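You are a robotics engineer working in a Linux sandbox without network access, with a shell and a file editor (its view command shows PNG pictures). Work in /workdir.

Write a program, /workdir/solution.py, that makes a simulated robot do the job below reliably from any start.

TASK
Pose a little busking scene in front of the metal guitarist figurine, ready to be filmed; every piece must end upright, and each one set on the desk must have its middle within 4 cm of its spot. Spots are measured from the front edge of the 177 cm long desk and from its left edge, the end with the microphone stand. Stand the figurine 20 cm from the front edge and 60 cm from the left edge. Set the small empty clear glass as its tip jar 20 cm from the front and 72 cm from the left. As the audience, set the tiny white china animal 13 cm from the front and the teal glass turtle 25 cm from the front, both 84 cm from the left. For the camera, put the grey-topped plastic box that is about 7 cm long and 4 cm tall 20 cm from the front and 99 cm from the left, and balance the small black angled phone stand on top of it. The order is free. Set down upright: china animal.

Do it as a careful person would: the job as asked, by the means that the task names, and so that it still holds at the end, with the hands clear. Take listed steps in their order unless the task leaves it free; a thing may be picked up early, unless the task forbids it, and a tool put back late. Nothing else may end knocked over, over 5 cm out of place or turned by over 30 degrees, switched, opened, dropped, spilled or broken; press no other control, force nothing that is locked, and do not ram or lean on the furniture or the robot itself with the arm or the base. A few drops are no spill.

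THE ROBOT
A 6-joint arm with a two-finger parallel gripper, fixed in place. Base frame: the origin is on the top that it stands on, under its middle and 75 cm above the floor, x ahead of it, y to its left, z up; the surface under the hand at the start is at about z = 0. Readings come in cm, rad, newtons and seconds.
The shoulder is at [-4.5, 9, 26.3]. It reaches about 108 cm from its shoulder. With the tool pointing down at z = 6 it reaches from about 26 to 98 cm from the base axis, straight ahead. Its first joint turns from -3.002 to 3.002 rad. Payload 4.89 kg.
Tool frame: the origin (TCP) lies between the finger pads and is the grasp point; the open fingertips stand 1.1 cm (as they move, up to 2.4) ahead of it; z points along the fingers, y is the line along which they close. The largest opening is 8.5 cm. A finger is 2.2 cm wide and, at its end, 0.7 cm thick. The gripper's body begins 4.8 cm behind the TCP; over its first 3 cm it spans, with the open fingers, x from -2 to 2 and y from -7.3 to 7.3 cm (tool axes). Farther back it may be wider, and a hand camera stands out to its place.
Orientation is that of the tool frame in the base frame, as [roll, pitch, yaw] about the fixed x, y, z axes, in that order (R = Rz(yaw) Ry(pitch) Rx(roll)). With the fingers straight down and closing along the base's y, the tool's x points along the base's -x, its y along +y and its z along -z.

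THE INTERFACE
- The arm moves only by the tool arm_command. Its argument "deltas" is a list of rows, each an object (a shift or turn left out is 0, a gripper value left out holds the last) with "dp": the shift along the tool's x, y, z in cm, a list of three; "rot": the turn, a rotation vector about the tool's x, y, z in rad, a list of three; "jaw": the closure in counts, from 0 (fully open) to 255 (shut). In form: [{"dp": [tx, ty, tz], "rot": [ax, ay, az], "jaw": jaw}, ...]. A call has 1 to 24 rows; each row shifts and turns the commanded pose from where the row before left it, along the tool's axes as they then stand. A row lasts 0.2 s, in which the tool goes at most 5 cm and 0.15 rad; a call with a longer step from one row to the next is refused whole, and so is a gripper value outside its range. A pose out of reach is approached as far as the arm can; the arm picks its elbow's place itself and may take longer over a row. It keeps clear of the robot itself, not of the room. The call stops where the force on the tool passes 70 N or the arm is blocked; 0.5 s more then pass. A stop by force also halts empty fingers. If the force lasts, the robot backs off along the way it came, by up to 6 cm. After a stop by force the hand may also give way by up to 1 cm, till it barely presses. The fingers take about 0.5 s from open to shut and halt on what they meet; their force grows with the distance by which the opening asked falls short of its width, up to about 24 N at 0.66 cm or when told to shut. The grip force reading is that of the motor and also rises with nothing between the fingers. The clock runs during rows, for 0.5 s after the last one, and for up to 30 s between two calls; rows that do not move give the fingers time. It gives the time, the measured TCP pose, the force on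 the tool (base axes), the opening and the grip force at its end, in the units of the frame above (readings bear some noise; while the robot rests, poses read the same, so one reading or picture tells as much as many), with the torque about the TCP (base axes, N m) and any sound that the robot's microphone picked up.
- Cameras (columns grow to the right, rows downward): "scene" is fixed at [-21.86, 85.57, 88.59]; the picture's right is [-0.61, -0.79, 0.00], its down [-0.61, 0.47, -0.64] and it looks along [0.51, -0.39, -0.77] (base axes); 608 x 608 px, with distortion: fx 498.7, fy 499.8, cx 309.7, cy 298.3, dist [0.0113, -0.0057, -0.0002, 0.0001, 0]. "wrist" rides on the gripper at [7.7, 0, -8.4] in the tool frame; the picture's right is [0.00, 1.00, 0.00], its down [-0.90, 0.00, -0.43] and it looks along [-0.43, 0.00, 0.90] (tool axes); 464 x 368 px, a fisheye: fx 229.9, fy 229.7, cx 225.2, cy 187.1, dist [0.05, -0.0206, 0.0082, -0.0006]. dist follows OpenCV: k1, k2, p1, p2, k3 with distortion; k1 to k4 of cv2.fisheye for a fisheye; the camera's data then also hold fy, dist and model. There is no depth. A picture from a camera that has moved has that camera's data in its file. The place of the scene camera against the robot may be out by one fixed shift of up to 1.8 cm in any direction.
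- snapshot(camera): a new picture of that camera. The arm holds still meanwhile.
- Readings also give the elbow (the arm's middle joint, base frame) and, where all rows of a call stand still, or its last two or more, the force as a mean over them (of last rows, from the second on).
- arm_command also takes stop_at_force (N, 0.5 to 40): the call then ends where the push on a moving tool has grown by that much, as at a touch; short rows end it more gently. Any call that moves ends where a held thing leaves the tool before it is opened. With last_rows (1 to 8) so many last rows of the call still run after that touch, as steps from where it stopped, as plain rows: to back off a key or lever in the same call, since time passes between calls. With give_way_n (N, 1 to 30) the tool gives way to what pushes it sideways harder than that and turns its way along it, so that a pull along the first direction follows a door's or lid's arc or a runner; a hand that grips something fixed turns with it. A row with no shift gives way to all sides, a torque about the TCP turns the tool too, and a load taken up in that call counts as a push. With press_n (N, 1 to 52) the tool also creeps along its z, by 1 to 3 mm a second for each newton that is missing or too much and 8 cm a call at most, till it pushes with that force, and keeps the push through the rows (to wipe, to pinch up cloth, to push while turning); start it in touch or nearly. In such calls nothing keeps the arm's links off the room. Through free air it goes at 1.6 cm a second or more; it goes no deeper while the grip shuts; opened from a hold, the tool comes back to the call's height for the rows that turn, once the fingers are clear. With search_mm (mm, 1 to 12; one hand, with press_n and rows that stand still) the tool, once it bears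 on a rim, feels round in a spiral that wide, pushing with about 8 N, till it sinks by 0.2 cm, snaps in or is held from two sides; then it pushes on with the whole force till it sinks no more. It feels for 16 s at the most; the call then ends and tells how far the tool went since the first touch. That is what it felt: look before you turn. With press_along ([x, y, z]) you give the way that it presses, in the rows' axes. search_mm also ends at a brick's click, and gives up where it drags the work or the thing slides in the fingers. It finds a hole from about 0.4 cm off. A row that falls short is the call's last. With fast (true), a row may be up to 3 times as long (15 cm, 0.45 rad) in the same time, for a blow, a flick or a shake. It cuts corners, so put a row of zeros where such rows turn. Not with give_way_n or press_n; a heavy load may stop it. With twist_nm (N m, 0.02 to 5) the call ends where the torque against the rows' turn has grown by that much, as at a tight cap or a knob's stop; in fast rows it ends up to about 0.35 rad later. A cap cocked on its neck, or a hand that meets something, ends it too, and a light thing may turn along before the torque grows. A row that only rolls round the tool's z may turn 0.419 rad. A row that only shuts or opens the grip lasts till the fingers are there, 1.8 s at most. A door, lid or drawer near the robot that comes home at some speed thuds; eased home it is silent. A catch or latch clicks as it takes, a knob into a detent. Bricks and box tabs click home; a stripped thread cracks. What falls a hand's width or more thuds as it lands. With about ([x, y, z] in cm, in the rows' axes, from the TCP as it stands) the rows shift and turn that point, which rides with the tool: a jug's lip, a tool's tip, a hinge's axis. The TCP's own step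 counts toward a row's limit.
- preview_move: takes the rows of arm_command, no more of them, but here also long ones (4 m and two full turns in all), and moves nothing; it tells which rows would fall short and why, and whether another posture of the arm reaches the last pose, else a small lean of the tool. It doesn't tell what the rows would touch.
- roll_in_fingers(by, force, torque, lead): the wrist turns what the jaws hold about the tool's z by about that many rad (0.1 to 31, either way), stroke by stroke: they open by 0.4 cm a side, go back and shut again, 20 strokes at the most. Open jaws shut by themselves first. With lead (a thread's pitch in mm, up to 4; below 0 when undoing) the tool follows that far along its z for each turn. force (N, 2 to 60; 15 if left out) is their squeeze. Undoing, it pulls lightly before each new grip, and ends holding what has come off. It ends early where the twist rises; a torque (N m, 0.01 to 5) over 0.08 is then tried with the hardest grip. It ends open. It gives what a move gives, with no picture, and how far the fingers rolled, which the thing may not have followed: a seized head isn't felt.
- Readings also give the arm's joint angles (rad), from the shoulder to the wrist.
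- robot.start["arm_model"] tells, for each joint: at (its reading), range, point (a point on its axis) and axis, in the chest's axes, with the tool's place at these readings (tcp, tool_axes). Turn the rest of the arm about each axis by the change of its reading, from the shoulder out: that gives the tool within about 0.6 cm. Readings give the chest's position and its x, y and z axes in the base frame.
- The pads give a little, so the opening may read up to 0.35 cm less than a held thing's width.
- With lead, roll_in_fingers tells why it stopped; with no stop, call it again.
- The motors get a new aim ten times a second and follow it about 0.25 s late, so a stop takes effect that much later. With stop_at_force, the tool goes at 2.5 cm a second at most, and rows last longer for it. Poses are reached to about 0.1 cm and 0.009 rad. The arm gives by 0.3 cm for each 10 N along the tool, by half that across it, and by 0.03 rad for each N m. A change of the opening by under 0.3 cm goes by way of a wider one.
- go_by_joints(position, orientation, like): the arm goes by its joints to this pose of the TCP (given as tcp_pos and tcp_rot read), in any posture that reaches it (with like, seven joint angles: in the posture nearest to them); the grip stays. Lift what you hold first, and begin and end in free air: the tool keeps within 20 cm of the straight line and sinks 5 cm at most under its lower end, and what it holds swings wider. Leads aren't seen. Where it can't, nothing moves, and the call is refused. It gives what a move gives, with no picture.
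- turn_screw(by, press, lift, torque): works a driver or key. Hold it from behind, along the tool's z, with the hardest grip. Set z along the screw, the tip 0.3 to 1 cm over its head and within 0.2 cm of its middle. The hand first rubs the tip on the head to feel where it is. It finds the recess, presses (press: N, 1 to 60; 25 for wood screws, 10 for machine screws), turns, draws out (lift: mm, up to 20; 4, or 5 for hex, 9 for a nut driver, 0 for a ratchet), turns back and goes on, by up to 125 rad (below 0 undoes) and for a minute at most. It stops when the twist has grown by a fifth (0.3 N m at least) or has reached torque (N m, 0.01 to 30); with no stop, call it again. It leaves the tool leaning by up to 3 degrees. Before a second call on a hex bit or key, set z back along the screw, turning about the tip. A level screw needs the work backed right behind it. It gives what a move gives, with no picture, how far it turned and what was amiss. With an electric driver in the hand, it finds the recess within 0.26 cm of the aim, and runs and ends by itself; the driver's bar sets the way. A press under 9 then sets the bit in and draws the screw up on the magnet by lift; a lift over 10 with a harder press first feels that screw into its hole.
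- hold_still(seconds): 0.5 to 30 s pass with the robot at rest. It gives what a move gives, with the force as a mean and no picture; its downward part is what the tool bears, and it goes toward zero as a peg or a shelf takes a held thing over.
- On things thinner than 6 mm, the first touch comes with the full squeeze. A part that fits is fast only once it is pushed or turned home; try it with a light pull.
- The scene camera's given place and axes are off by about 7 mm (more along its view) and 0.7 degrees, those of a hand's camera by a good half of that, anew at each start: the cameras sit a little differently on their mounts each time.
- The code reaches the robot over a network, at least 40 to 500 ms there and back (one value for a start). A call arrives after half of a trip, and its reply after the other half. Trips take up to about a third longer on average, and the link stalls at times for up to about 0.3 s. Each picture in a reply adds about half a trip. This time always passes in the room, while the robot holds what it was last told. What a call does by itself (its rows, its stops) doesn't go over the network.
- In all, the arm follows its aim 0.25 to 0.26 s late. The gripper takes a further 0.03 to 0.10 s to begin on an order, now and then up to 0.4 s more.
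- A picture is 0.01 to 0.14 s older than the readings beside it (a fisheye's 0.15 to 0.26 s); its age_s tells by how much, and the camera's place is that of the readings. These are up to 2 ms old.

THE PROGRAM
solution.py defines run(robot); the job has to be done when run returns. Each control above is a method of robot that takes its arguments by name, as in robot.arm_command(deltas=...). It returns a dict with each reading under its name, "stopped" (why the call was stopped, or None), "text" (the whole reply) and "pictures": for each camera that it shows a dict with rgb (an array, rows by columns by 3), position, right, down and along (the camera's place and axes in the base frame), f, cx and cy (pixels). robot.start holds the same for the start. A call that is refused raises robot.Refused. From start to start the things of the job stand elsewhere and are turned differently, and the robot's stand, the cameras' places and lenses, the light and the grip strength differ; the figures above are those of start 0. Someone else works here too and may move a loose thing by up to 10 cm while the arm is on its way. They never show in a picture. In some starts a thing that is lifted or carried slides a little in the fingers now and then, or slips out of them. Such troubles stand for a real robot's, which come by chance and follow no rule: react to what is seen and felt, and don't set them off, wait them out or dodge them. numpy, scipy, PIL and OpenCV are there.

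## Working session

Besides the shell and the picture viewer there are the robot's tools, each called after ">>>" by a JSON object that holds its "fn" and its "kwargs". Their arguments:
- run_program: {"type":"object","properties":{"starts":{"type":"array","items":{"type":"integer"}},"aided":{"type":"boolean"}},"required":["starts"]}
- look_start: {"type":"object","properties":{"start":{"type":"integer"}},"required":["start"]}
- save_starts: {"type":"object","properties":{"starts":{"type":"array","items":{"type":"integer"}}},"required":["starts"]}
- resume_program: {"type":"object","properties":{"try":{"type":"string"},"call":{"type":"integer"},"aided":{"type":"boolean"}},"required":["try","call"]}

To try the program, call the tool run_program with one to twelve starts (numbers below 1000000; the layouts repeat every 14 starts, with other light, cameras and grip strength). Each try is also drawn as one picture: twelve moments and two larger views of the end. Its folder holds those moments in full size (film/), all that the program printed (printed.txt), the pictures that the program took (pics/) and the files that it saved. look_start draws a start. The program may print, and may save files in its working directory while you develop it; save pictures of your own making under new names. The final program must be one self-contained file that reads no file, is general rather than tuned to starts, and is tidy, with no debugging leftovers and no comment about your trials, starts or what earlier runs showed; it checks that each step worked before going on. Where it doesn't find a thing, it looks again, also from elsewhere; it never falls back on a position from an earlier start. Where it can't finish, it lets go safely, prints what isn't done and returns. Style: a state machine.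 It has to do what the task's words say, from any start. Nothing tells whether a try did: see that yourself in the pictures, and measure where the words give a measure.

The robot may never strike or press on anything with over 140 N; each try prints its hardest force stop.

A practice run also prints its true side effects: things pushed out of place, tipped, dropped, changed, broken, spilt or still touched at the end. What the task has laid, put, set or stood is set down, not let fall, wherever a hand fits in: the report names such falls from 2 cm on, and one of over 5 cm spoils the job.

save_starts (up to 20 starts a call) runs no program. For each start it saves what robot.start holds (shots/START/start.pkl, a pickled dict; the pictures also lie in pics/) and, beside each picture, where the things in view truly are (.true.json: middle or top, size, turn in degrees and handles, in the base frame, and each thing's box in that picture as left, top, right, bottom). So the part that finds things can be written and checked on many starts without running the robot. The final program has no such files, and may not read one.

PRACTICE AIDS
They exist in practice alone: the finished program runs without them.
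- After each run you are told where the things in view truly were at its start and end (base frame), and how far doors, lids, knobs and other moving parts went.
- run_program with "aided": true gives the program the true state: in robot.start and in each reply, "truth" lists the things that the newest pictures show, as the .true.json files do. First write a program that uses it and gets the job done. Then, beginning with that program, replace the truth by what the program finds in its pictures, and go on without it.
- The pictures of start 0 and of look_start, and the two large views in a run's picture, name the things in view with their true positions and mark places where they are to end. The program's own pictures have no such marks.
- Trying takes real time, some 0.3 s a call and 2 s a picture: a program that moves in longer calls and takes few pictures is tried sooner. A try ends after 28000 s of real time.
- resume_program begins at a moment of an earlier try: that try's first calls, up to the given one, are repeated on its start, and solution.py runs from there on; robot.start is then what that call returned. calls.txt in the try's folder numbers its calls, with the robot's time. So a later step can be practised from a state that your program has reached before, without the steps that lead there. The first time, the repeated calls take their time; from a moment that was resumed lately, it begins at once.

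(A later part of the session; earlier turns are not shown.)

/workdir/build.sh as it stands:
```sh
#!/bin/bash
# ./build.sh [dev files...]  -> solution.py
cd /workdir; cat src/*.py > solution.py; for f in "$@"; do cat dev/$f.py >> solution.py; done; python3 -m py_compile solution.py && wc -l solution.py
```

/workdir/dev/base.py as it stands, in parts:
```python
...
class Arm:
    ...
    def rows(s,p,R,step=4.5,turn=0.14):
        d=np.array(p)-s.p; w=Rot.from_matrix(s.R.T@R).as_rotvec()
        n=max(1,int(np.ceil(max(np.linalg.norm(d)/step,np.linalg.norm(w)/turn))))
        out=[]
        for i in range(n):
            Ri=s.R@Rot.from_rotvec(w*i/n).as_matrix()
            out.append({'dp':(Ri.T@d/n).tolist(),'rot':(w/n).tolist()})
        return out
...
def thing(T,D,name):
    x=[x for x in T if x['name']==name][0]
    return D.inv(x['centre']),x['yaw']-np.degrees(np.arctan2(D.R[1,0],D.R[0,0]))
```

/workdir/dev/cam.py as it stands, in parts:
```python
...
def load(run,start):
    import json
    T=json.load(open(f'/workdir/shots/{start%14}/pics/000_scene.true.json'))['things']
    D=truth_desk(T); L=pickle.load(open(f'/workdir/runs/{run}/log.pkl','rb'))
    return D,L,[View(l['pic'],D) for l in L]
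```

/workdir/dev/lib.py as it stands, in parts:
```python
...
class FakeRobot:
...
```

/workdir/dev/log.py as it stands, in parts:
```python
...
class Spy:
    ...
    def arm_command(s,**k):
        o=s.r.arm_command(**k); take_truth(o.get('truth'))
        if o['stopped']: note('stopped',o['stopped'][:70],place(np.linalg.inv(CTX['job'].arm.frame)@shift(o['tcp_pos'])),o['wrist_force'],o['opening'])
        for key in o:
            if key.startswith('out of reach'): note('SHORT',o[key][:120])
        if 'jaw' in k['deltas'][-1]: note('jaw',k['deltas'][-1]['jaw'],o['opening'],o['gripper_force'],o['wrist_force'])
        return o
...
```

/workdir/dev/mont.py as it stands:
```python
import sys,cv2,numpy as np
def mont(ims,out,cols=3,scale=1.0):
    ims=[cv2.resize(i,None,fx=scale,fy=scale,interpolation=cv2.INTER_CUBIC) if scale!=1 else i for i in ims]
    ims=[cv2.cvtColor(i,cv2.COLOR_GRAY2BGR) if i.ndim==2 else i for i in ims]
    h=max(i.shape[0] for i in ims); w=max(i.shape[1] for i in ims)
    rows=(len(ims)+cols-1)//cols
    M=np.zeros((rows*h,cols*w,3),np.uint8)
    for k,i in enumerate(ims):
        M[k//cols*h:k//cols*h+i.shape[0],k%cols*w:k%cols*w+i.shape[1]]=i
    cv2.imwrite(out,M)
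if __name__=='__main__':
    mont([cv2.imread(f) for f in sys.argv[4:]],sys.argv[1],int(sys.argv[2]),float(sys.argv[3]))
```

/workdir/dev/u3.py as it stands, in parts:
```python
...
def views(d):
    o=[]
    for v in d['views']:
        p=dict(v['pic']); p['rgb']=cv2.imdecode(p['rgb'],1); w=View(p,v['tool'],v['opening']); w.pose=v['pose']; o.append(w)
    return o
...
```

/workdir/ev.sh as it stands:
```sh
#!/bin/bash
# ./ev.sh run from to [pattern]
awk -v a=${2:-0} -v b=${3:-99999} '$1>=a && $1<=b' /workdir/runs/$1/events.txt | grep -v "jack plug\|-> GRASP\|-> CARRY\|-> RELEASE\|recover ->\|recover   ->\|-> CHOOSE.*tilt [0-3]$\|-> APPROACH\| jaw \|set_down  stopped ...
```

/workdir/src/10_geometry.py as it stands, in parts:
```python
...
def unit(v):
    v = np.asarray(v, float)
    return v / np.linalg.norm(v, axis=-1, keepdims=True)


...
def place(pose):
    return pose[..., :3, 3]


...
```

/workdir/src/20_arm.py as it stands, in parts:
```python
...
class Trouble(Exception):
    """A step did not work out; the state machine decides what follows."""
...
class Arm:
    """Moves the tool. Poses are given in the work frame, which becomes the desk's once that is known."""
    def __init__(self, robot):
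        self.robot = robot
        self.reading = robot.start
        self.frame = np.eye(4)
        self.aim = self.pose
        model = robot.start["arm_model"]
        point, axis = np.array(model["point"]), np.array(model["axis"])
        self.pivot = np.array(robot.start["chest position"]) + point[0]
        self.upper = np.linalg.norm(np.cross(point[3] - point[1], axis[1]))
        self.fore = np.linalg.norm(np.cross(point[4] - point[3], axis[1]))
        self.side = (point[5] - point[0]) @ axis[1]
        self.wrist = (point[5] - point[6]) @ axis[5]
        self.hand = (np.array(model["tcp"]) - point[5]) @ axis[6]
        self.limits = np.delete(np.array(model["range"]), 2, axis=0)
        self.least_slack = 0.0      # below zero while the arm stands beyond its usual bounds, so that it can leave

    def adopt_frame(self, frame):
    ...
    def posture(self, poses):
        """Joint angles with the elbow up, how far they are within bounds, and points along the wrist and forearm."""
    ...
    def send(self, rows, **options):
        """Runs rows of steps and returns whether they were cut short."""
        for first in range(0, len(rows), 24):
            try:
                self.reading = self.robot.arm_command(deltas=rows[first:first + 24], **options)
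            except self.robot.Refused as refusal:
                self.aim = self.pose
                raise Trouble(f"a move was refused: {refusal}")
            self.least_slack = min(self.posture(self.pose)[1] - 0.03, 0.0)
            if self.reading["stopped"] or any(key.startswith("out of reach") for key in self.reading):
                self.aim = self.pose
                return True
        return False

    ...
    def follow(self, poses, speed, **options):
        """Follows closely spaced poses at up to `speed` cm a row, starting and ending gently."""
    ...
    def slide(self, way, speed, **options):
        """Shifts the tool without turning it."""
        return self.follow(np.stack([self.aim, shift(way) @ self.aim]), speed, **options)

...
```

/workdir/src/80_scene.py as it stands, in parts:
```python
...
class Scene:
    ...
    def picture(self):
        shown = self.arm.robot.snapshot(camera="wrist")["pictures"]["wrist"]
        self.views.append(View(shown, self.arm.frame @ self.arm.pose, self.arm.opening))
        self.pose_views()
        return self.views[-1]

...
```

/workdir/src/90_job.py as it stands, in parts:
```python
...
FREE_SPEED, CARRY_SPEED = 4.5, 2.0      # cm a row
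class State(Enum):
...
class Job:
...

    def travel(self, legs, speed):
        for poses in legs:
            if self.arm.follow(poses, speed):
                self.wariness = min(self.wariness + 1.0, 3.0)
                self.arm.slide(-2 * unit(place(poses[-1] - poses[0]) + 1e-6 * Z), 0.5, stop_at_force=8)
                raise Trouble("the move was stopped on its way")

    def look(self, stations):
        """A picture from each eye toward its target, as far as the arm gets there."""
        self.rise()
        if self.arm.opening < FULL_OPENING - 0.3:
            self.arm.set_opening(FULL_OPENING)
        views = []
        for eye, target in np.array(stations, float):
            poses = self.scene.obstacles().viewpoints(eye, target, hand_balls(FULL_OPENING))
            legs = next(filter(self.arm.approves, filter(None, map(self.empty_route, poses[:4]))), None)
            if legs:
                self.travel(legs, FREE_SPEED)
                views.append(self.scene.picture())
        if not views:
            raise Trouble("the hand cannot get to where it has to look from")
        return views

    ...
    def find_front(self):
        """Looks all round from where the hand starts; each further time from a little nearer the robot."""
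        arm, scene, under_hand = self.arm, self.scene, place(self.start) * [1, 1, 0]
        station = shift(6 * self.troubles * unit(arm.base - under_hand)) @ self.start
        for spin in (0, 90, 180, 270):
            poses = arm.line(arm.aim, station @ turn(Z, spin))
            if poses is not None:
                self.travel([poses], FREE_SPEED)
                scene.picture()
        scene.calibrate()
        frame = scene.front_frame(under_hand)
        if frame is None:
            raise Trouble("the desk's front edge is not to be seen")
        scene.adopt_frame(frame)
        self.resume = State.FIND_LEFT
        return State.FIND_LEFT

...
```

>>> {"fn": "run_program", "kwargs": {"starts": [104,118,132,44,52,36,37,39,40,41], "aided": true}}

```text
start 104: the program ran to its end; ended at 3 s after 1 calls; force stops 0; side effects: none; picture: runs/031_start104/film.png
truly, at the start (base frame, cm): guitarist figurine middle [56.9, -13.2, 8.9], turned -169.0 degrees; desk front strip top [50.0, -0.5, 0.0], turned 180.0 degrees; small glass middle [43.3, 2.9, 1.8], turned 135.0 degrees; small china animal middle [86.3, -61.8, 26.7], turned 29.0 degrees; project box middle [36.0, -20.0, 2.1], turned 180.0 degrees; phone stand middle [48.4, -23.3, 3.3], turned 84.0 degrees; teal glass turtle middle [53.8, -61.4, 26.8], turned -168.0 degrees; baseball middle [40.4, -60.3, 27.9], turned -120.0 degrees; orange lip balm middle [45.9, -58.8, 26.6], turned -68.0 degrees
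truly, at the end (base frame, cm): guitarist figurine middle [56.9, -13.2, 8.9], turned -169.0 degrees; desk front strip top [50.0, -0.5, 0.0], turned 180.0 degrees; small glass middle [43.3, 2.9, 1.8], turned 135.0 degrees; small china animal middle [86.3, -61.8, 26.7], turned 29.0 degrees; project box middle [36.0, -20.0, 2.1], turned 180.0 degrees; phone stand middle [48.4, -23.3, 3.3], turned 84.0 degrees; teal glass turtle middle [53.8, -61.4, 26.8], turned -168.0 degrees
find_front: matmul: Input operand 1 has a mismatch in its core dimension 0, with gufunc signature (n?,k),(k,m?)->(n?,m?) (size 4 is different from 0)
find_front: matmul: Input operand 1 has a mismatch in its core dimension 0, with gufunc signature (n?,k),(k,m?)->(n?,m?) (size 4 is different from 0)
find_front: matmul: Input operand 1 has a mismatch in its core dimension 0, with gufunc signature (n?,k),(k,m?)->(n?,m?) (size 4 is different from 0)
find_front: matmul: Input operand 1 has a mismatch in its core dimension 0, with gufunc signature (n?,k),(k,m?)->(n?,m?) (size 4 is different from 0)
not done: box, phone stand, guitarist figurine, glass, turtle, china animal

start 118: the program ran to its end; ended at 475 s after 232 calls; force stops 0; side effects: none; picture: runs/031_start118/film.png
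truly, at the start (base frame, cm): guitarist figurine middle [56.9, -13.2, 8.9], turned -169.0 degrees; desk front strip top [50.0, -0.5, 0.0], turned 180.0 degrees; small glass middle [43.3, 2.9, 1.8], turned 135.0 degrees; small china animal middle [86.3, -61.8, 26.7], turned 29.0 degrees; project box middle [36.0, -20.0, 2.1], turned 180.0 degrees; phone stand middle [48.4, -23.3, 3.3], turned 84.0 degrees; teal glass turtle middle [53.7, -61.5, 26.8], turned -168.0 degrees
truly, at the end (base frame, cm): guitarist figurine middle [76.0, -6.1, 8.9], turned -154.0 degrees; desk front strip top [50.0, -0.5, 0.0], turned 180.0 degrees; small glass middle [64.3, -5.8, 1.8], turned 135.0 degrees; small china animal middle [52.0, 1.1, 1.3], turned 88.0 degrees; project box middle [37.3, -5.9, 2.1], turned -160.0 degrees; phone stand middle [37.2, -6.1, 7.4], turned 20.0 degrees; teal glass turtle middle [52.0, -11.2, 2.6], turned -149.0 degrees; jack plug middle [69.2, -21.1, 0.5], turned 179.0 degrees; plush toy middle [82.8, -23.2, 2.1]; patch cable middle [75.3, -25.7, 0.3]; mute button middle [91.5, -19.7, 3.1], slid to -0.0 (shut 0.0, open 0.3); mute box middle [92.4, -20.1, 1.4], turned -164.0 degrees; jack plug middle [75.3, -34.0, 0.5], turned -115.0 degrees; red wire middle [56.2, -31.3, 1.2]; left control key middle [51.5, -31.5, 2.5], slid to -0.0 (shut 0.0, open 0.4); wire connector middle [79.8, -34.1, 0.2], turned 175.0 degrees
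truly, parts that move: mute button slides from 0 (shut) to 3 (open) mm: -0 at the start, -0 to -0 on the way, -0 at the end; microphone turns from -25 (shut) to 25 (open) degrees: 0 at the start, 0 to 0 on the way, 0 at the end; head thumb screw turns from 0 (shut) to 180 (open) degrees: 0 at the start, 0 to 0 on the way, 0 at the end; left control key slides from 0 (shut) to 4 (open) mm: -0 at the start, -0 to -0 on the way, -0 at the end; system key slides from 0 (shut) to 4 (open) mm: -0 at the start, -0 to -0 on the way, -0 at the end; left shift key slides from 0 (shut) to 4 (open) mm: -0 at the start, -0 to -0 on the way, -0 at the end; left alt key slides from 0 (shut) to 4 (open) mm: -0 at the start, -0 to -0 on the way, -0 at the end; caps lock key slides from 0 (shut) to 4 (open) mm: -0 at the start, -0 to -0 on the way, -0 at the end
the scene is set

start 132: the program ran to its end; ended at 532 s after 227 calls; force stops 0; side effects: none; picture: runs/031_start132/film.png
truly, at the start (base frame, cm): guitarist figurine middle [56.9, -13.2, 8.9], turned -169.0 degrees; desk front strip top [50.0, -0.5, 0.0], turned 180.0 degrees; small glass middle [43.3, 2.9, 1.8], turned 135.0 degrees; small china animal middle [86.3, -61.8, 26.7], turned 29.0 degrees; project box middle [36.0, -20.0, 2.1], turned 180.0 degrees; phone stand middle [48.4, -23.3, 3.3], turned 84.0 degrees; teal glass turtle middle [53.8, -61.4, 26.8], turned -168.0 degrees; light bar button middle [65.5, -59.0, 66.5], slid to -0.0 (shut 0.0, open 0.2); grey eraser middle [59.9, -57.0, 24.7], turned -174.0 degrees
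truly, at the end (base frame, cm): guitarist figurine middle [76.1, -6.1, 8.9], turned -153.0 degrees; desk front strip top [50.0, -0.5, 0.0], turned 180.0 degrees; small glass middle [64.6, -5.8, 1.8], turned 136.0 degrees; small china animal middle [52.1, 0.8, 1.3], turned 95.0 degrees; project box middle [37.6, -5.8, 2.1], turned -130.0 degrees; phone stand middle [37.6, -5.9, 7.4], turned 51.0 degrees; teal glass turtle middle [52.1, -11.2, 2.6], turned -141.0 degrees; jack plug middle [69.2, -21.0, 0.5], turned 179.0 degrees; plush toy middle [82.8, -23.1, 2.1]; patch cable middle [75.3, -25.7, 0.3]; mute button middle [91.5, -19.6, 3.1], slid to -0.0 (shut 0.0, open 0.3); mute box middle [92.4, -20.1, 1.4], turned -164.0 degrees; jack plug middle [75.3, -34.0, 0.5], turned -115.0 degrees; red wire middle [56.2, -31.3, 1.2]; wire connector middle [79.8, -34.1, 0.2], turned 175.0 degrees; left control key middle [51.5, -31.5, 2.5], slid to -0.0 (shut 0.0, open 0.4)
truly, parts that move: light bar button slides from 0 (shut) to 2 (open) mm: -0 at the start, -0 to -0 on the way, -0 at the end; mute button slides from 0 (shut) to 3 (open) mm: -0 at the start, -0 to -0 on the way, -0 at the end; microphone turns from -25 (shut) to 25 (open) degrees: 0 at the start, 0 to 0 on the way, 0 at the end; head thumb screw turns from 0 (shut) to 180 (open) degrees: 0 at the start, 0 to 0 on the way, 0 at the end; left control key slides from 0 (shut) to 4 (open) mm: -0 at the start, -0 to -0 on the way, -0 at the end; system key slides from 0 (shut) to 4 (open) mm: -0 at the start, -0 to -0 on the way, -0 at the end; left shift key slides from 0 (shut) to 4 (open) mm: -0 at the start, -0 to -0 on the way, -0 at the end; left alt key slides from 0 (shut) to 4 (open) mm: -0 at the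 start, -0 to -0 on the way, -0 at the end
the scene is set

start 44: the program ran to its end; ended at 516 s after 226 calls; force stops 0; side effects: none; picture: runs/031_start44/film.png
truly, at the start (base frame, cm): guitarist figurine middle [52.4, 35.3, 8.9], turned 72.0 degrees; desk front strip top [32.2, 31.5, 0.0], turned -135.0 degrees; small glass middle [36.9, 27.2, 1.8], turned -119.0 degrees; small china animal middle [99.1, 16.9, 26.7], turned -42.0 degrees; project box middle [37.2, 9.8, 2.1], turned -143.0 degrees; phone stand middle [44.0, 15.0, 3.3], turned -105.0 degrees; teal glass turtle middle [77.9, -9.0, 26.8], turned -123.0 degrees
truly, at the end (base frame, cm): guitarist figurine middle [54.7, 46.5, 8.9], turned 81.0 degrees; desk front strip top [32.2, 31.5, 0.0], turned -135.0 degrees; small glass middle [46.2, 37.5, 1.8], turned -109.0 degrees; small china animal middle [32.7, 34.0, 1.3], turned -23.0 degrees; project box middle [27.1, 18.3, 2.1], turned -125.0 degrees; phone stand middle [26.9, 18.4, 7.4], turned -125.0 degrees; teal glass turtle middle [41.1, 24.7, 2.6], turned -95.0 degrees; jack plug middle [60.3, 30.5, 0.5], turned -136.0 degrees; plush toy middle [71.4, 38.7, 2.1]; patch cable middle [67.9, 31.5, 0.3]; mute button middle [75.0, 47.3, 3.1], slid to -0.0 (shut 0.0, open 0.3); mute box middle [76.0, 47.6, 1.4], turned -119.0 degrees; jack plug middle [73.7, 25.7, 0.5], turned -70.0 degrees; red wire middle [58.3, 14.1, 1.2]; left control key middle [55.1, 10.6, 2.5], slid to -0.0 (shut 0.0, open 0.4); wire connector middle [77.0, 28.8, 0.2], turned -140.0 degrees
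truly, parts that move: mute button slides from 0 (shut) to 3 (open) mm: -0 at the start, -0 to -0 on the way, -0 at the end; microphone turns from -25 (shut) to 25 (open) degrees: 0 at the start, 0 to 0 on the way, 0 at the end; head thumb screw turns from 0 (shut) to 180 (open) degrees: 0 at the start, 0 to 0 on the way, 0 at the end; left control key slides from 0 (shut) to 4 (open) mm: -0 at the start, -0 to -0 on the way, -0 at the end; system key slides from 0 (shut) to 4 (open) mm: -0 at the start, -0 to -0 on the way, -0 at the end; left shift key slides from 0 (shut) to 4 (open) mm: -0 at the start, -0 to -0 on the way, -0 at the end; left alt key slides from 0 (shut) to 4 (open) mm: -0 at the start, -0 to -0 on the way, -0 at the end; caps lock key slides from 0 (shut) to 4 (open) mm: -0 at the start, -0 to -0 on the way, -0 at the end
the scene is set

start 52: the program ran to its end; ended at 480 s after 245 calls; force stops 0; side effects: none; picture: runs/031_start52/film.png
truly, at the start (base frame, cm): guitarist figurine middle [12.1, 66.7, 8.9], turned 104.0 degrees; desk front strip top [0.5, 50.0, 0.0], turned -90.0 degrees; small glass middle [2.4, 49.8, 1.8], turned 41.0 degrees; small china animal middle [58.3, 86.5, 26.7], turned -19.0 degrees; project box middle [18.6, 36.9, 2.1], turned 170.0 degrees; phone stand middle [22.7, 43.5, 3.3], turned -12.0 degrees; teal glass turtle middle [61.5, 53.8, 26.8], turned -78.0 degrees
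truly, at the end (base frame, cm): guitarist figurine middle [5.7, 77.0, 8.9], turned 105.0 degrees; desk front strip top [0.5, 50.0, 0.0], turned -90.0 degrees; small glass middle [5.7, 64.3, 1.8], turned 42.0 degrees; small china animal middle [-1.3, 52.6, 1.3], turned 40.0 degrees; project box middle [5.9, 37.5, 2.1], turned -171.0 degrees; phone stand middle [6.0, 37.5, 7.4], turned 10.0 degrees; teal glass turtle middle [11.3, 52.0, 2.6], turned -50.0 degrees; jack plug middle [21.1, 69.2, 0.5], turned -91.0 degrees; plush toy middle [23.2, 82.8, 2.1]; patch cable middle [25.7, 75.3, 0.3]; mute button middle [19.6, 91.5, 3.1], slid to -0.0 (shut 0.0, open 0.3); mute box middle [20.1, 92.4, 1.4], turned -74.0 degrees; jack plug middle [34.0, 75.3, 0.5], turned -25.0 degrees; red wire middle [31.3, 56.2, 1.2]; wire connector middle [34.1, 79.8, 0.2], turned -95.0 degrees; left control key middle [31.5, 51.5, 2.5], slid to -0.0 (shut 0.0, open 0.4)
truly, parts that move: left control key slides from 0 (shut) to 4 (open) mm: -0 at the start, -0 to -0 on the way, -0 at the end; system key slides from 0 (shut) to 4 (open) mm: -0 at the start, -0 to -0 on the way, -0 at the end; mute button slides from 0 (shut) to 3 (open) mm: -0 at the start, -0 to -0 on the way, -0 at the end; microphone turns from -25 (shut) to 25 (open) degrees: 0 at the start, 0 to 0 on the way, 0 at the end; head thumb screw turns from 0 (shut) to 180 (open) degrees: 0 at the start, 0 to 0 on the way, 0 at the end; left shift key slides from 0 (shut) to 4 (open) mm: -0 at the start, -0 to -0 on the way, -0 at the end; left alt key slides from 0 (shut) to 4 (open) mm: -0 at the start, -0 to -0 on the way, -0 at the end; caps lock key slides from 0 (shut) to 4 (open) mm: -0 at the start, -0 to -0 on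 the way, -0 at the end
survey: the move was stopped on its way
the scene is set

start 36: the program ran to its end; ended at 498 s after 236 calls; force stops 0; side effects: none; picture: runs/031_start36/film.png
truly, at the start (base frame, cm): guitarist figurine middle [12.4, 58.8, 8.9], turned -150.0 degrees; desk front strip top [0.5, 50.0, 0.0], turned -90.0 degrees; small glass middle [0.1, 45.3, 1.8], turned 60.0 degrees; small china animal middle [59.0, 77.0, 26.7], turned -90.0 degrees; project box middle [19.4, 38.5, 2.1], turned 57.0 degrees; phone stand middle [23.5, 48.1, 3.3], turned -23.0 degrees; teal glass turtle middle [61.4, 53.8, 26.8], turned -78.0 degrees; baseball middle [60.3, 40.4, 27.9], turned -30.0 degrees; orange lip balm middle [58.8, 45.9, 26.6], turned 22.0 degrees; finned heat sink middle [58.6, 46.0, 25.0], turned -90.0 degrees; light bar button middle [59.0, 65.5, 66.5], slid to -0.0 (shut 0.0, open 0.2); monitor power button middle [62.8, 58.5, 33.1], slid to -0.0 (shut 0.0, open 0.2); grey eraser middle [57.0, 59.9, 24.7], turned -84.0 degrees
truly, at the end (base frame, cm): guitarist figurine middle [5.7, 75.8, 8.9], turned -145.0 degrees; desk front strip top [0.5, 50.0, 0.0], turned -90.0 degrees; small glass middle [6.0, 64.1, 1.8], turned 59.0 degrees; small china animal middle [-1.3, 51.7, 1.3], turned -33.0 degrees; project box middle [6.1, 37.1, 2.1], turned 70.0 degrees; phone stand middle [5.9, 36.9, 7.4], turned 69.0 degrees; teal glass turtle middle [11.4, 51.7, 2.6], turned -50.0 degrees; jack plug middle [21.0, 69.2, 0.5], turned -91.0 degrees; patch cable middle [25.7, 75.3, 0.3]; plush toy middle [23.1, 82.8, 2.1]; jack plug middle [34.0, 75.3, 0.5], turned -25.0 degrees; red wire middle [31.3, 56.2,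 1.2]; mute button middle [19.6, 91.5, 3.1], slid to -0.0 (shut 0.0, open 0.3); small speaker middle [33.3, 56.2, 0.8], turned -104.0 degrees; left control key middle [31.5, 51.5, 2.5], slid to -0.0 (shut 0.0, open 0.4); mute box middle [20.1, 92.4, 1.4], turned -74.0 degrees
truly, parts that move: light bar button slides from 0 (shut) to 2 (open) mm: -0 at the start, -0 to -0 on the way, -0 at the end; monitor power button slides from 0 (shut) to 2 (open) mm: -0 at the start, -0 to -0 on the way, -0 at the end; mute button slides from 0 (shut) to 3 (open) mm: -0 at the start, -0 to -0 on the way, -0 at the end; microphone turns from -25 (shut) to 25 (open) degrees: 0 at the start, 0 to 0 on the way, 0 at the end; head thumb screw turns from 0 (shut) to 180 (open) degrees: 0 at the start, 0 to 0 on the way, 0 at the end; left control key slides from 0 (shut) to 4 (open) mm: -0 at the start, -0 to -0 on the way, -0 at the end; system key slides from 0 (shut) to 4 (open) mm: -0 at the start, -0 to -0 on the way, -0 at the end; left shift key slides from 0 (shut) to 4 (open) mm: -0 at the start, -0 to -0 on the way, -0 at the end
the scene is set

start 37: the program ran to its end; ended at 584 s after 253 calls; force stops 0; side effects: none; picture: runs/031_start37/film.png
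truly, at the start (base frame, cm): guitarist figurine middle [52.7, 35.9, 8.9], turned -98.0 degrees; desk front strip top [35.7, 35.0, 0.0], turned -135.0 degrees; small glass middle [27.4, 34.1, 1.8], turned 59.0 degrees; small china animal middle [96.1, 12.7, 26.7], turned -135.0 degrees; project box middle [39.6, 11.3, 2.1], turned -135.0 degrees; phone stand middle [49.3, 18.0, 3.3], turned 155.0 degrees; teal glass turtle middle [81.5, -5.4, 26.8], turned -123.0 degrees; baseball middle [71.2, -14.0, 27.9], turned -75.0 degrees; ball rest middle [71.2, -14.0, 24.4], turned -135.0 degrees; rubber ring middle [54.8, -36.4, 24.5], turned -135.0 degrees; orange lip balm middle [74.1, -9.1, 26.6], turned -23.0 degrees; finned heat sink middle [73.9, -8.9, 25.0], turned -135.0 degrees; dark wooden turtle middle [78.9, -15.5, 27.2], turned 51.0 degrees; monitor power button middle [85.8, -3.0, 33.1], slid to -0.0 (shut 0.0, open 0.2); grey eraser middle [82.7, 2.1, 24.7], turned -129.0 degrees
truly, at the end (base frame, cm): guitarist figurine middle [58.2, 49.6, 8.9], turned -88.0 degrees; desk front strip top [35.7, 35.0, 0.0], turned -135.0 degrees; small glass middle [50.0, 41.7, 1.8], turned 49.0 degrees; small china animal middle [36.4, 37.9, 1.3], turned 63.0 degrees; project box middle [30.6, 22.6, 2.1], turned -115.0 degrees; phone stand middle [30.6, 22.5, 7.4], turned -115.0 degrees; teal glass turtle middle [44.8, 29.2, 2.6], turned -95.0 degrees; jack plug middle [63.8, 34.1, 0.5], turned -136.0 degrees; plush toy middle [74.9, 42.2, 2.1]; patch cable middle [71.4, 35.1, 0.3]; mute button middle [78.6, 50.8, 3.1], slid to -0.0 (shut 0.0, open 0.3); mute box middle [79.6, 51.2, 1.4], turned -119.0 degrees; jack plug middle [77.3, 29.2, 0.5], turned -70.0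 degrees; red wire middle [61.9, 17.6, 1.2]; wire connector middle [80.5, 32.3, 0.2], turned -140.0 degrees; mute box lead middle [89.1, 47.6, 6.6]
truly, parts that move: monitor power button slides from 0 (shut) to 2 (open) mm: -0 at the start, -0 to -0 on the way, -0 at the end; mute button slides from 0 (shut) to 3 (open) mm: -0 at the start, -0 to -0 on the way, -0 at the end; microphone turns from -25 (shut) to 25 (open) degrees: 0 at the start, 0 to 0 on the way, 0 at the end; head thumb screw turns from 0 (shut) to 180 (open) degrees: 0 at the start, 0 to 0 on the way, 0 at the end; left control key slides from 0 (shut) to 4 (open) mm: -0 at the start, -0 to -0 on the way, -0 at the end; system key slides from 0 (shut) to 4 (open) mm: -0 at the start, -0 to -0 on the way, -0 at the end; left shift key slides from 0 (shut) to 4 (open) mm: -0 at the start, -0 to -0 on the way, -0 at the end; left alt key slides from 0 (shut) to 4 (open) mm: -0 at the start, -0 to -0 on the way, -0 at the end
something near the box is no longer where it was
the scene is set

start 39: the program ran to its end; ended at 527 s after 232 calls; force stops 0; side effects: none; picture: runs/031_start39/film.png
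truly, at the start (base frame, cm): guitarist figurine middle [53.2, 37.8, 8.9], turned -99.0 degrees; desk front strip top [35.7, 35.0, 0.0], turned -135.0 degrees; small glass middle [31.0, 37.7, 1.8], turned 109.0 degrees; small china animal middle [96.1, 12.7, 26.7], turned -135.0 degrees; project box middle [40.8, 13.9, 2.1], turned -42.0 degrees; phone stand middle [49.0, 18.0, 3.3], turned -72.0 degrees; teal glass turtle middle [81.5, -5.4, 26.8], turned -123.0 degrees
truly, at the end (base frame, cm): guitarist figurine middle [58.1, 49.4, 8.9], turned -85.0 degrees; desk front strip top [35.7, 35.0, 0.0], turned -135.0 degrees; small glass middle [49.7, 41.4, 1.8], turned 99.0 degrees; small china animal middle [36.3, 37.5, 1.3], turned 63.0 degrees; project box middle [30.6, 22.3, 2.1], turned -34.0 degrees; phone stand middle [30.5, 22.3, 7.4], turned -35.0 degrees; teal glass turtle middle [44.7, 28.9, 2.6], turned -95.0 degrees; jack plug middle [63.8, 34.1, 0.5], turned -136.0 degrees; plush toy middle [74.9, 42.2, 2.1]; patch cable middle [71.4, 35.0, 0.3]; mute button middle [78.6, 50.8, 3.1], slid to -0.0 (shut 0.0, open 0.3); mute box middle [79.6, 51.2, 1.4], turned -119.0 degrees; jack plug middle [77.3, 29.2, 0.5], turned -70.0 degrees; red wire middle [61.9, 17.6, 1.2]; left control key middle [58.7, 14.2, 2.5], slid to -0.0 (shut 0.0, open 0.4); wire connector middle [80.5, 32.3, 0.2], turned -140.0 degrees
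truly, parts that move: mute button slides from 0 (shut) to 3 (open) mm: -0 at the start, -0 to -0 on the way, -0 at the end; microphone turns from -25 (shut) to 25 (open) degrees: 0 at the start, 0 to 0 on the way, 0 at the end; head thumb screw turns from 0 (shut) to 180 (open) degrees: 0 at the start, 0 to 0 on the way, 0 at the end; microphone pole slides from 0 (shut) to 60 (open) mm: -0 at the start, -0 to -0 on the way, -0 at the end; left control key slides from 0 (shut) to 4 (open) mm: -0 at the start, -0 to -0 on the way, -0 at the end; system key slides from 0 (shut) to 4 (open) mm: -0 at the start, -0 to -0 on the way, -0 at the end; left shift key slides from 0 (shut) to 4 (open) mm: -0 at the start, -0 to -0 on the way, -0 at the end; left alt key slides from 0 (shut) to 4 (open) mm: -0 at the start, -0 to -0 on the way, -0 at the end
the scene is set

start 40: the program ran to its end; ended at 481 s after 228 calls; force stops 0; side effects: none; picture: runs/031_start40/film.png
truly, at the start (base frame, cm): guitarist figurine middle [50.8, 36.3, 8.9], turned 156.0 degrees; desk front strip top [32.2, 31.5, 0.0], turned -135.0 degrees; small glass middle [38.7, 19.2, 1.8], turned -16.0 degrees; small china animal middle [92.6, 9.2, 26.7], turned -135.0 degrees; project box middle [36.1, 7.8, 2.1], turned -135.0 degrees; phone stand middle [43.5, 11.8, 3.3], turned -29.0 degrees; teal glass turtle middle [77.9, -8.9, 26.8], turned -123.0 degrees; baseball middle [67.7, -17.6, 27.9], turned -75.0 degrees; orange lip balm middle [70.5, -12.7, 26.6], turned -23.0 degrees; finned heat sink middle [70.4, -12.4, 25.0], turned -135.0 degrees; dark wooden turtle middle [75.3, -19.0, 27.2], turned 51.0 degrees; rubber ring middle [51.3, -39.9, 24.5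], turned -135.0 degrees; monitor power button middle [82.2, -6.5, 33.1], slid to -0.0 (shut 0.0, open 0.2); grey eraser middle [79.1, -1.5, 24.7], turned -129.0 degrees; brass turtle middle [85.2, 0.5, 25.7], turned -131.0 degrees; charger cable plug middle [76.2, -6.4, 11.3], turned -138.0 degrees
truly, at the end (base frame, cm): guitarist figurine middle [53.6, 46.5, 8.9], turned 161.0 degrees; desk front strip top [32.2, 31.5, 0.0], turned -135.0 degrees; small glass middle [45.3, 37.0, 1.8], turned 4.0 degrees; small china animal middle [32.4, 34.1, 1.3], turned -68.0 degrees; project box middle [26.9, 18.0, 2.1], turned -114.0 degrees; phone stand middle [26.8, 18.1, 7.4], turned 65.0 degrees; teal glass turtle middle [41.0, 24.9, 2.6], turned -95.0 degrees; jack plug middle [60.3, 30.5, 0.5], turned -136.0 degrees; plush toy middle [71.4, 38.7, 2.1]; patch cable middle [67.9, 31.5, 0.3]; mute button middle [75.0, 47.3, 3.1], slid to -0.0 (shut 0.0, open 0.3); mute box middle [76.0, 47.6, 1.4], turned -119.0 degrees; jack plug middle [73.7, 25.7, 0.5], turned -70.0 degrees; red wire middle [58.3, 14.1, 1.2]; left control key middle [55.1, 10.6, 2.5], slid to -0.0 (shut 0.0, open 0.4); wire connector middle [77.0, 28.8, 0.2], turned -140.0 degrees
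truly, parts that move: monitor power button slides from 0 (shut) to 2 (open) mm: -0 at the start, -0 to -0 on the way, -0 at the end; mute button slides from 0 (shut) to 3 (open) mm: -0 at the start, -0 to -0 on the way, -0 at the end; microphone turns from -25 (shut) to 25 (open) degrees: 0 at the start, 0 to 0 on the way, 0 at the end; head thumb screw turns from 0 (shut) to 180 (open) degrees: 0 at the start, 0 to 0 on the way, 0 at the end; microphone pole slides from 0 (shut) to 60 (open) mm: -0 at the start, -0 to -0 on the way, -0 at the end; left control key slides from 0 (shut) to 4 (open) mm: -0 at the start, -0 to -0 on the way, -0 at the end; system key slides from 0 (shut) to 4 (open) mm: -0 at the start, -0 to -0 on the way, -0 at the end; left shift key slides from 0 (shut) to 4 (open) mm: -0 at the start, -0 to -0 on the way, -0 at the end
the scene is set

start 41: the program ran to its end; ended at 512 s after 236 calls; force stops 0; side effects: none; picture: runs/031_start41/film.png
truly, at the start (base frame, cm): guitarist figurine middle [13.3, 65.3, 8.9], turned -71.0 degrees; desk front strip top [0.5, 50.0, 0.0], turned -90.0 degrees; small glass middle [12.6, 44.2, 1.8], turned -5.0 degrees; small china animal middle [59.0, 77.0, 26.7], turned -90.0 degrees; project box middle [20.4, 41.0, 2.1], turned -55.0 degrees; phone stand middle [20.2, 49.8, 3.3], turned -90.0 degrees; teal glass turtle middle [61.4, 53.8, 26.8], turned -78.0 degrees
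truly, at the end (base frame, cm): guitarist figurine middle [6.0, 75.9, 8.9], turned -64.0 degrees; desk front strip top [0.5, 50.0, 0.0], turned -90.0 degrees; small glass middle [5.1, 63.7, 1.8], turned 15.0 degrees; small china animal middle [-0.8, 52.2, 1.3], turned 109.0 degrees; project box middle [6.1, 37.3, 2.1], turned -40.0 degrees; phone stand middle [6.2, 37.1, 7.4], turned -40.0 degrees; teal glass turtle middle [11.6, 52.2, 2.6], turned -9.0 degrees; jack plug middle [21.0, 69.2, 0.5], turned -91.0 degrees; plush toy middle [23.1, 82.8, 2.1]; patch cable middle [25.7, 75.3, 0.3]; mute button middle [19.6, 91.5, 3.1], slid to -0.0 (shut 0.0, open 0.3); mute box middle [20.1, 92.4, 1.4], turned -74.0 degrees; jack plug middle [34.0, 75.3, 0.5], turned -25.0 degrees; red wire middle [31.3, 56.2, 1.2]; left control key middle [31.5, 51.5, 2.5], slid to -0.0 (shut 0.0, open 0.4); wire connector middle [34.1, 79.8, 0.2], turned -95.0 degrees
truly, parts that move: mute button slides from 0 (shut) to 3 (open) mm: -0 at the start, -0 to -0 on the way, -0 at the end; microphone turns from -25 (shut) to 25 (open) degrees: 0 at the start, 0 to 0 on the way, 0 at the end; head thumb screw turns from 0 (shut) to 180 (open) degrees: 0 at the start, 0 to 0 on the way, 0 at the end; microphone pole slides from 0 (shut) to 60 (open) mm: -0 at the start, -0 to -0 on the way, -0 at the end; left control key slides from 0 (shut) to 4 (open) mm: -0 at the start, -0 to -0 on the way, -0 at the end; system key slides from 0 (shut) to 4 (open) mm: -0 at the start, -0 to -0 on the way, -0 at the end; left shift key slides from 0 (shut) to 4 (open) mm: -0 at the start, -0 to -0 on the way, -0 at the end; left alt key slides from 0 (shut) to 4 (open) mm: -0 at the start, -0 to -0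 on the way, -0 at the end
the scene is set
```

```bash
cd /workdir; ./ev.sh 031_start52 0 130 | head -20; cd dev; cat > x5.py <<'EOF'
from lib import *
for f in sorted(glob.glob('/workdir/runs/0[23]*/log.pkl')):
    if '030_' in f or '022' in f or '023' in f or '024' in f or '026' in f or '027' in f: continue
    L=pickle.load(open(f,'rb')); s=L['start']; arm=Arm(FakeRobot(s)); a,sl,_=arm.posture(arm.aim)
    print(f[14:27],np.array(s['tcp_pos']),np.array(s['tcp_rot']),np.array(s['joint angles']),'%.2f'%sl, place(np.linalg.inv(L['F'])@arm.aim))
EOF
python3 x5.py
```

```text
 13.2 1 find_front -> FIND_LEFT None
 37.5 3 find_left frame [60.5 19.8 99.5 19.8] [4.68 0.21 -0.08]
 37.5 3 find_left -> SURVEY None
 51.3 4 survey preview short 5, 6 (row 4: the arm would meet the robot's body; short by 0.5 cm and 0.07 rad; another posture of the arm reaches the la
 51.3 4 survey preview short row 4 (row 4: the arm would meet the robot's body; short by 0.6 cm and 0.07 rad; another posture of the arm reaches the l
 51.3 4 survey SHORT row 7 (row 7: the arm would meet the robot's body; short by 0.7 cm and 0.087 rad)
 55.7 4 survey TROUBLE the move was stopped on its way
 68.8 4 survey preview short 6, 7 (row 5: the arm would meet the robot's body; short by 0.5 cm and 0.07 rad; another posture of the arm reaches the la
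 68.8 4 survey preview short ow 8 (row 8: the arm would meet the robot's body; short by 0.4 cm and 0.052 rad; another posture of the arm reaches the l
 106.1 10 survey find box 25 0.86 (99.5,32.8,0.0) | 0.39 (40.6,36.6,0.0) | 0.18 (124.5,14.1,0.0)
 106.1 16 survey find stand 25 0.69 (93.0,36.8,0.0) | 0.41 (35.8,56.1,0.0) | 0.35 (61.8,54.1,0.0)
 106.1 19 survey find figurine 25 0.61 (71.0,26.5,0.0) | 0.12 (109.6,55.3,0.0)
 106.1 19 survey find glass 25 0.77 (86.6,16.6,0.0) | 0.19 (108.7,31.1,0.0) | 0.18 (115.6,31.2,0.0)
 106.1 58 survey find turtle 25 0.73 (81.5,75.2,24.2) | 0.24 (52.0,66.0,0.0) | 0.17 (54.3,65.4,0.0)
 106.1 80 survey find animal 25 0.79 (50.0,72.4,25.5) | 0.55 (80.1,47.8,0.0) | 0.53 (44.2,65.2,0.0)
 106.1 80 survey -> CHOOSE None
020_start11/l [47.32  3.47 53.75] [ 3.14  0.   -3.14] [-0.25 -0.21  0.    1.52  1.31  1.57 -0.25] 0.06 [101.08  45.01  53.75]
020_start12/l [31.4  35.51 54.78] [3.14 0.   3.14] [ 0.64 -0.14  0.    1.44  1.3   1.57  0.64] 0.12 [84.73 11.1  54.78]
020_start13/l [-9.62 46.44 50.02] [-3.14  0.   -3.14] [ 1.62 -0.04  0.    1.47  1.43  1.57  1.62] 0.23 [90.56  4.38 50.02]
020_start15/l [22.07 38.07 47.39] [ 3.14  0.   -3.14] [ 0.84 -0.24  0.    1.71  1.47  1.57  0.84] 0.03 [98.93 36.07 47.39]
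020_start16/l [47.63 22.74 48.73] [ 3.14  0.   -3.14] [ 0.21 -0.08  0.    1.54  1.46  1.57  0.21] 0.19 [82.28 31.6  48.73]
020_start20/l [44.82 15.52 54.39] [-3.14  0.   -3.14] [ 0.05 -0.19  0.    1.49  1.3   1.57  0.05] 0.08 [92.18 -1.52 54.39]
020_start7/lo [ 1.88 38.74 57.14] [ 3.14  0.   -3.14] [ 1.33 -0.24  0.    1.45  1.21  1.57  1.33] 0.03 [98.26 15.88 57.14]
020_start8/lo [-4.14 47.24 50.36] [-3.14  0.    3.14] [ 1.5  -0.06  0.    1.48  1.42  1.57  1.5 ] 0.22 [89.76  9.86 50.36]
021_start0/lo [23.56 41.17 53.59] [ 3.14  0.   -3.14] [ 0.86 -0.13  0.    1.46  1.33  1.57  0.86] 0.14 [95.83 37.56 53.59]
021_start1/lo [21.17 42.02 47.37] [3.14 0.   3.14] [ 0.92 -0.15  0.    1.64  1.49  1.57  0.92] 0.12 [94.98 35.17 47.37]
021_start14/l [-14.29  36.08  56.96] [ 3.14  0.   -3.14] [ 1.75 -0.18  0.    1.41  1.23  1.57  1.75] 0.08 [100.92  -0.29  56.96]
021_start2/lo [50.02 17.44 52.36] [-3.14  0.   -3.14] [ 0.09 -0.07  0.    1.44  1.37  1.57  0.09] 0.20 [84.34 37.04 52.36]
021_start6/lo [60.47 -1.79 47.76] [3.14 0.   3.14] [-0.28  0.09  0.    1.4   1.49  1.57 -0.28] 0.36 [76.53 15.79 47.76]
021_start9/lo [45.23 -8.41 56.7 ] [3.14 0.   3.14] [-0.55 -0.22  0.    1.45  1.23  1.57 -0.55] 0.05 [110.96  51.93  56.7 ]
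025_start21/l [37.57 28.95 51.58] [ 3.14  0.   -3.14] [ 0.42 -0.18  0.    1.56  1.37  1.57  0.42] 0.09 [108.05  51.57  51.58]
025_start22/l [15.64 44.77 53.33] [ 3.14  0.   -3.14] [ 1.06 -0.1   0.    1.44  1.34  1.57  1.06] 0.17 [92.23 29.64 53.33]
025_start23/l [44.63 19.84 53.85] [-3.14  0.    3.14] [ 0.16 -0.16  0.    1.48  1.32  1.57  0.16] 0.11 [91.41 31.53 53.85]
025_start24/l [26.85 36.67 57.14] [3.14 0.   3.14] [ 0.73 -0.17  0.    1.4   1.23  1.57  0.73] 0.11 [100.33  40.85  57.14]
025_start25/l [55.09 10.22 52.13] [ 3.14  0.   -3.14] [-0.07 -0.    0.    1.38  1.38  1.57 -0.07] 0.27 [90.81 45.73 52.13]
025_start26/l [39.93 39.26 49.02] [-3.14  0.   -3.14] [0.6  0.03 0.   1.43 1.46 1.57 0.6 ] 0.30 [76.05 14.48 49.02]
025_start27/l [41.72 37.43 50.71] [-3.14  0.   -3.14] [0.55 0.03 0.   1.38 1.41 1.57 0.55] 0.30 [99.57 55.72 50.71]
025_start28/l [-1.34 38.76 55.98] [-3.14  0.   -3.14] [ 1.41 -0.24  0.    1.48  1.24  1.57  1.41] 0.03 [98.24 12.66 55.98]
025_start30/l [ 44.74 -15.7   57.78] [-3.14  0.    3.14] [-0.71 -0.17  0.    1.38  1.21  1.57 -0.71] 0.10 [111.51  56.74  57.78]
025_start34/l [47.41 -1.51 56.68] [3.14 0.   3.14] [-0.37 -0.18  0.    1.42  1.24  1.57 -0.37] 0.08 [89.59 15.51 56.68]
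028_start20/l [44.82 15.52 54.39] [-3.14  0.   -3.14] [ 0.05 -0.19  0.    1.49  1.3   1.57  0.05] 0.08 [92.18 -1.52 54.39]
028_start22/l [15.64 44.77 53.33] [ 3.14  0.   -3.14] [ 1.06 -0.1   0.    1.44  1.34  1.57  1.06] 0.17 [92.23 29.64 53.33]
028_start25/l [55.09 10.22 52.13] [ 3.14  0.   -3.14] [-0.07 -0.    0.    1.38  1.38  1.57 -0.07] 0.27 [90.81 45.73 52.13]
028_start30/l [ 44.74 -15.7   57.78] [-3.14  0.    3.14] [-0.71 -0.17  0.    1.38  1.21  1.57 -0.71] 0.10 [111.51  56.74  57.78]
028_start34/l [47.41 -1.51 56.68] [3.14 0.   3.14] [-0.37 -0.18  0.    1.42  1.24  1.57 -0.37] 0.08 [89.59 15.51 56.68]
028_start48/l [ 37.8  -26.4   47.65] [ 3.14  0.   -3.14] [-1.02 -0.23  0.    1.7   1.46  1.57 -1.02] 0.04 [99.2  40.4  47.65]
029_start31/l [12.47 45.77 54.95] [-3.14  0.    3.14] [ 1.14 -0.08  0.    1.38  1.3   1.57  1.14] 0.19 [91.23 26.47 54.95]
029_start32/l [42.55 20.89 52.53] [-3.14  0.    3.14] [ 0.2  -0.2   0.    1.54  1.35  1.57  0.2 ] 0.07 [116.11  56.55  52.53]
029_start33/l [-13.35  45.47  52.05] [ 3.14  0.   -3.14] [ 1.7  -0.02  0.    1.4   1.38  1.57  1.7 ] 0.25 [91.53  0.65 52.05]
029_start35/l [-5.68 38.4  55.24] [-3.14  0.    3.14] [ 1.52 -0.23  0.    1.49  1.27  1.57  1.52] 0.04 [98.6   8.32 55.24]
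029_start48/l [ 37.8  -26.4   47.65] [ 3.14  0.   -3.14] [-1.02 -0.23  0.    1.7   1.46  1.57 -1.02] 0.04 [99.2  40.4  47.65]
029_start62/l [ 54.98 -10.96  55.39] [3.14 0.   3.14] [-0.49  0.02  0.    1.28  1.29  1.57 -0.49] 0.29 [82.02 24.96 55.39]
029_start76/l [54.61 12.61 50.29] [-3.14  0.   -3.14] [-0.02 -0.01  0.    1.44  1.43  1.57 -0.02] 0.26 [82.39  1.39 50.29]
029_start90/l [ 43.6  -18.66  54.59] [ 3.14  0.   -3.14] [-0.79 -0.19  0.    1.48  1.29  1.57 -0.79] 0.08 [93.4  32.66 54.59]
031_start104/ [ 37.11 -22.17  50.55] [-3.14  0.    3.14] [-0.98 -0.3   0.    1.67  1.37  1.57 -0.98] -0.03 [99.89 36.17 50.55]
031_start118/ [ 46.87 -19.38  50.69] [3.14 0.   3.14] [-0.74 -0.13  0.    1.54  1.41  1.57 -0.74] 0.14 [90.13 33.38 50.69]
031_start132/ [ 51.94 -21.07  50.48] [-3.14  0.    3.14] [-0.7   0.    0.    1.42  1.42  1.57 -0.7 ] 0.27 [85.06 35.07 50.48]
031_start36/l [27.16 38.89 50.94] [ 3.14  0.   -3.14] [ 0.76 -0.15  0.    1.55  1.4   1.57  0.76] 0.12 [98.11 41.16 50.94]
031_start37/l [ 52.95 -16.91  51.79] [-3.14  0.    3.14] [-0.62 -0.01  0.    1.4   1.39  1.57 -0.62] 0.26 [111.51  63.4   51.79]
031_start39/l [37.98 28.41 52.94] [-3.14  0.   -3.14] [ 0.41 -0.18  0.    1.52  1.34  1.57  0.41] 0.09 [90.05 20.77 52.94]
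031_start40/l [ 53.25 -19.4   46.93] [-3.14  0.   -3.14] [-0.65  0.    0.    1.51  1.51  1.57 -0.66] 0.27 [108.11  65.38  46.93]
031_start41/l [17.32 44.15 56.32] [ 3.14  0.   -3.14] [ 1.02 -0.09  0.    1.35  1.26  1.57  1.02] 0.18 [92.85 31.32 56.32]
031_start44/l [40.25 25.07 52.74] [-3.14  0.    3.14] [ 0.31 -0.19  0.    1.53  1.34  1.57  0.31] 0.08 [85.85 24.74 52.74]
031_start52/l [-15.63  49.92  47.32] [-3.14  0.   -3.14] [1.73 0.09 0.   1.41 1.5  1.57 1.73] 0.36 [87.08 -1.63 47.32]
```

```bash
cd /workdir; python3 - <<'EOF'
def sub(f,a,b):
    s=open(f).read(); assert s.count(a)==1,(f,a,s.count(a)); open(f,'w').write(s.replace(a,b))
f='src/20_arm.py'
sub(f,'''        self.least_slack = 0.0      # below zero while the arm stands beyond its usual bounds, so that it can leave
''','''        self.take_reading(robot.start)

    def take_reading(self, reading):
        """Where the arm stands beyond its usual bounds, these give way, so that it can leave."""
        self.reading = reading
        self.least_slack = min(self.posture(self.pose)[1] - 0.03, 0.0)
''')
sub(f,'''                self.reading = self.robot.arm_command(deltas=rows[first:first + 24], **options)
''','''                self.take_reading(self.robot.arm_command(deltas=rows[first:first + 24], **options))
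''')
sub(f,'''                raise Trouble(f"a move was refused: {refusal}")
            self.least_slack = min(self.posture(self.pose)[1] - 0.03, 0.0)
''','''                raise Trouble(f"a move was refused: {refusal}")
''')
sub(f,'''        self.robot = robot
        self.reading = robot.start
        self.frame = np.eye(4)
        self.aim = self.pose
''','''        self.robot, self.frame = robot, np.eye(4)
''')
sub(f,'''        self.take_reading(robot.start)
''','''        self.take_reading(robot.start)
        self.aim = self.pose
''')
f='src/90_job.py'
sub(f,'''    def travel(self, legs, speed):
        for poses in legs:
            if self.arm.follow(poses, speed):
                self.wariness = min(self.wariness + 1.0, 3.0)
                self.arm.slide(-2 * unit(place(poses[-1] - poses[0]) + 1e-6 * Z), 0.5, stop_at_force=8)
                raise Trouble("the move was stopped on its way")
''','''    def travel(self, legs):
        """Tells whether the empty hand got there; stopped, it backs off and keeps further from things from then on."""
        for poses in legs:
            if self.arm.follow(poses, FREE_SPEED):
                self.wariness = min(self.wariness + bool(self.arm.reading["stopped"]), 3.0)
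                self.arm.slide(-2 * unit(place(poses[-1] - poses[0]) + 1e-6 * Z), 0.5, stop_at_force=8)
                return False
        return True
''')
sub(f,'''            if legs:
                self.travel(legs, FREE_SPEED)
                views.append''','''            if legs and self.travel(legs):
                views.append''')
sub(f,'''            if poses is not None:
                self.travel([poses], FREE_SPEED)
                scene.picture()
''','''            if poses is not None:
                self.travel([poses])
            scene.picture()
''')
sub(f,'''        self.travel(legs, FREE_SPEED)
        return State.APPROACH''','''        if not self.travel(legs):
            raise Trouble(f"the hand was stopped on its way to the {thing.name}")
        return State.APPROACH''')
EOF
./build.sh log; du -sh shots runs; df -h /workdir | tail -1
```

```text
1681 solution.py
33M	shots
2.6G	runs
/dev/vda        252G  4.1G   78G   5% /
```

>>> {"fn": "save_starts", "kwargs": {"starts": [200,201,202,203,204,205,206,207,208,209,210,211,212,213,214,215,216,217,218,219]}}

```text
shots/200: start.pkl, pics/000_scene.true.json, pics/000_wrist.true.json
shots/201: start.pkl, pics/000_scene.true.json, pics/000_wrist.true.json
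shots/202: start.pkl, pics/000_scene.true.json, pics/000_wrist.true.json
shots/203: start.pkl, pics/000_scene.true.json, pics/000_wrist.true.json
shots/204: start.pkl, pics/000_scene.true.json, pics/000_wrist.true.json
shots/205: start.pkl, pics/000_scene.true.json, pics/000_wrist.true.json
shots/206: start.pkl, pics/000_scene.true.json, pics/000_wrist.true.json
shots/207: start.pkl, pics/000_scene.true.json, pics/000_wrist.true.json
shots/208: start.pkl, pics/000_scene.true.json, pics/000_wrist.true.json
shots/209: start.pkl, pics/000_scene.true.json, pics/000_wrist.true.json
shots/210: start.pkl, pics/000_scene.true.json, pics/000_wrist.true.json
shots/211: start.pkl, pics/000_scene.true.json, pics/000_wrist.true.json
shots/212: start.pkl, pics/000_scene.true.json, pics/000_wrist.true.json
shots/213: start.pkl, pics/000_scene.true.json, pics/000_wrist.true.json
shots/214: start.pkl, pics/000_scene.true.json, pics/000_wrist.true.json
shots/215: start.pkl, pics/000_scene.true.json, pics/000_wrist.true.json
shots/216: start.pkl, pics/000_scene.true.json, pics/000_wrist.true.json
shots/217: start.pkl, pics/000_scene.true.json, pics/000_wrist.true.json
shots/218: start.pkl, pics/000_scene.true.json, pics/000_wrist.true.json
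shots/219: start.pkl, pics/000_scene.true.json, pics/000_wrist.true.json
```

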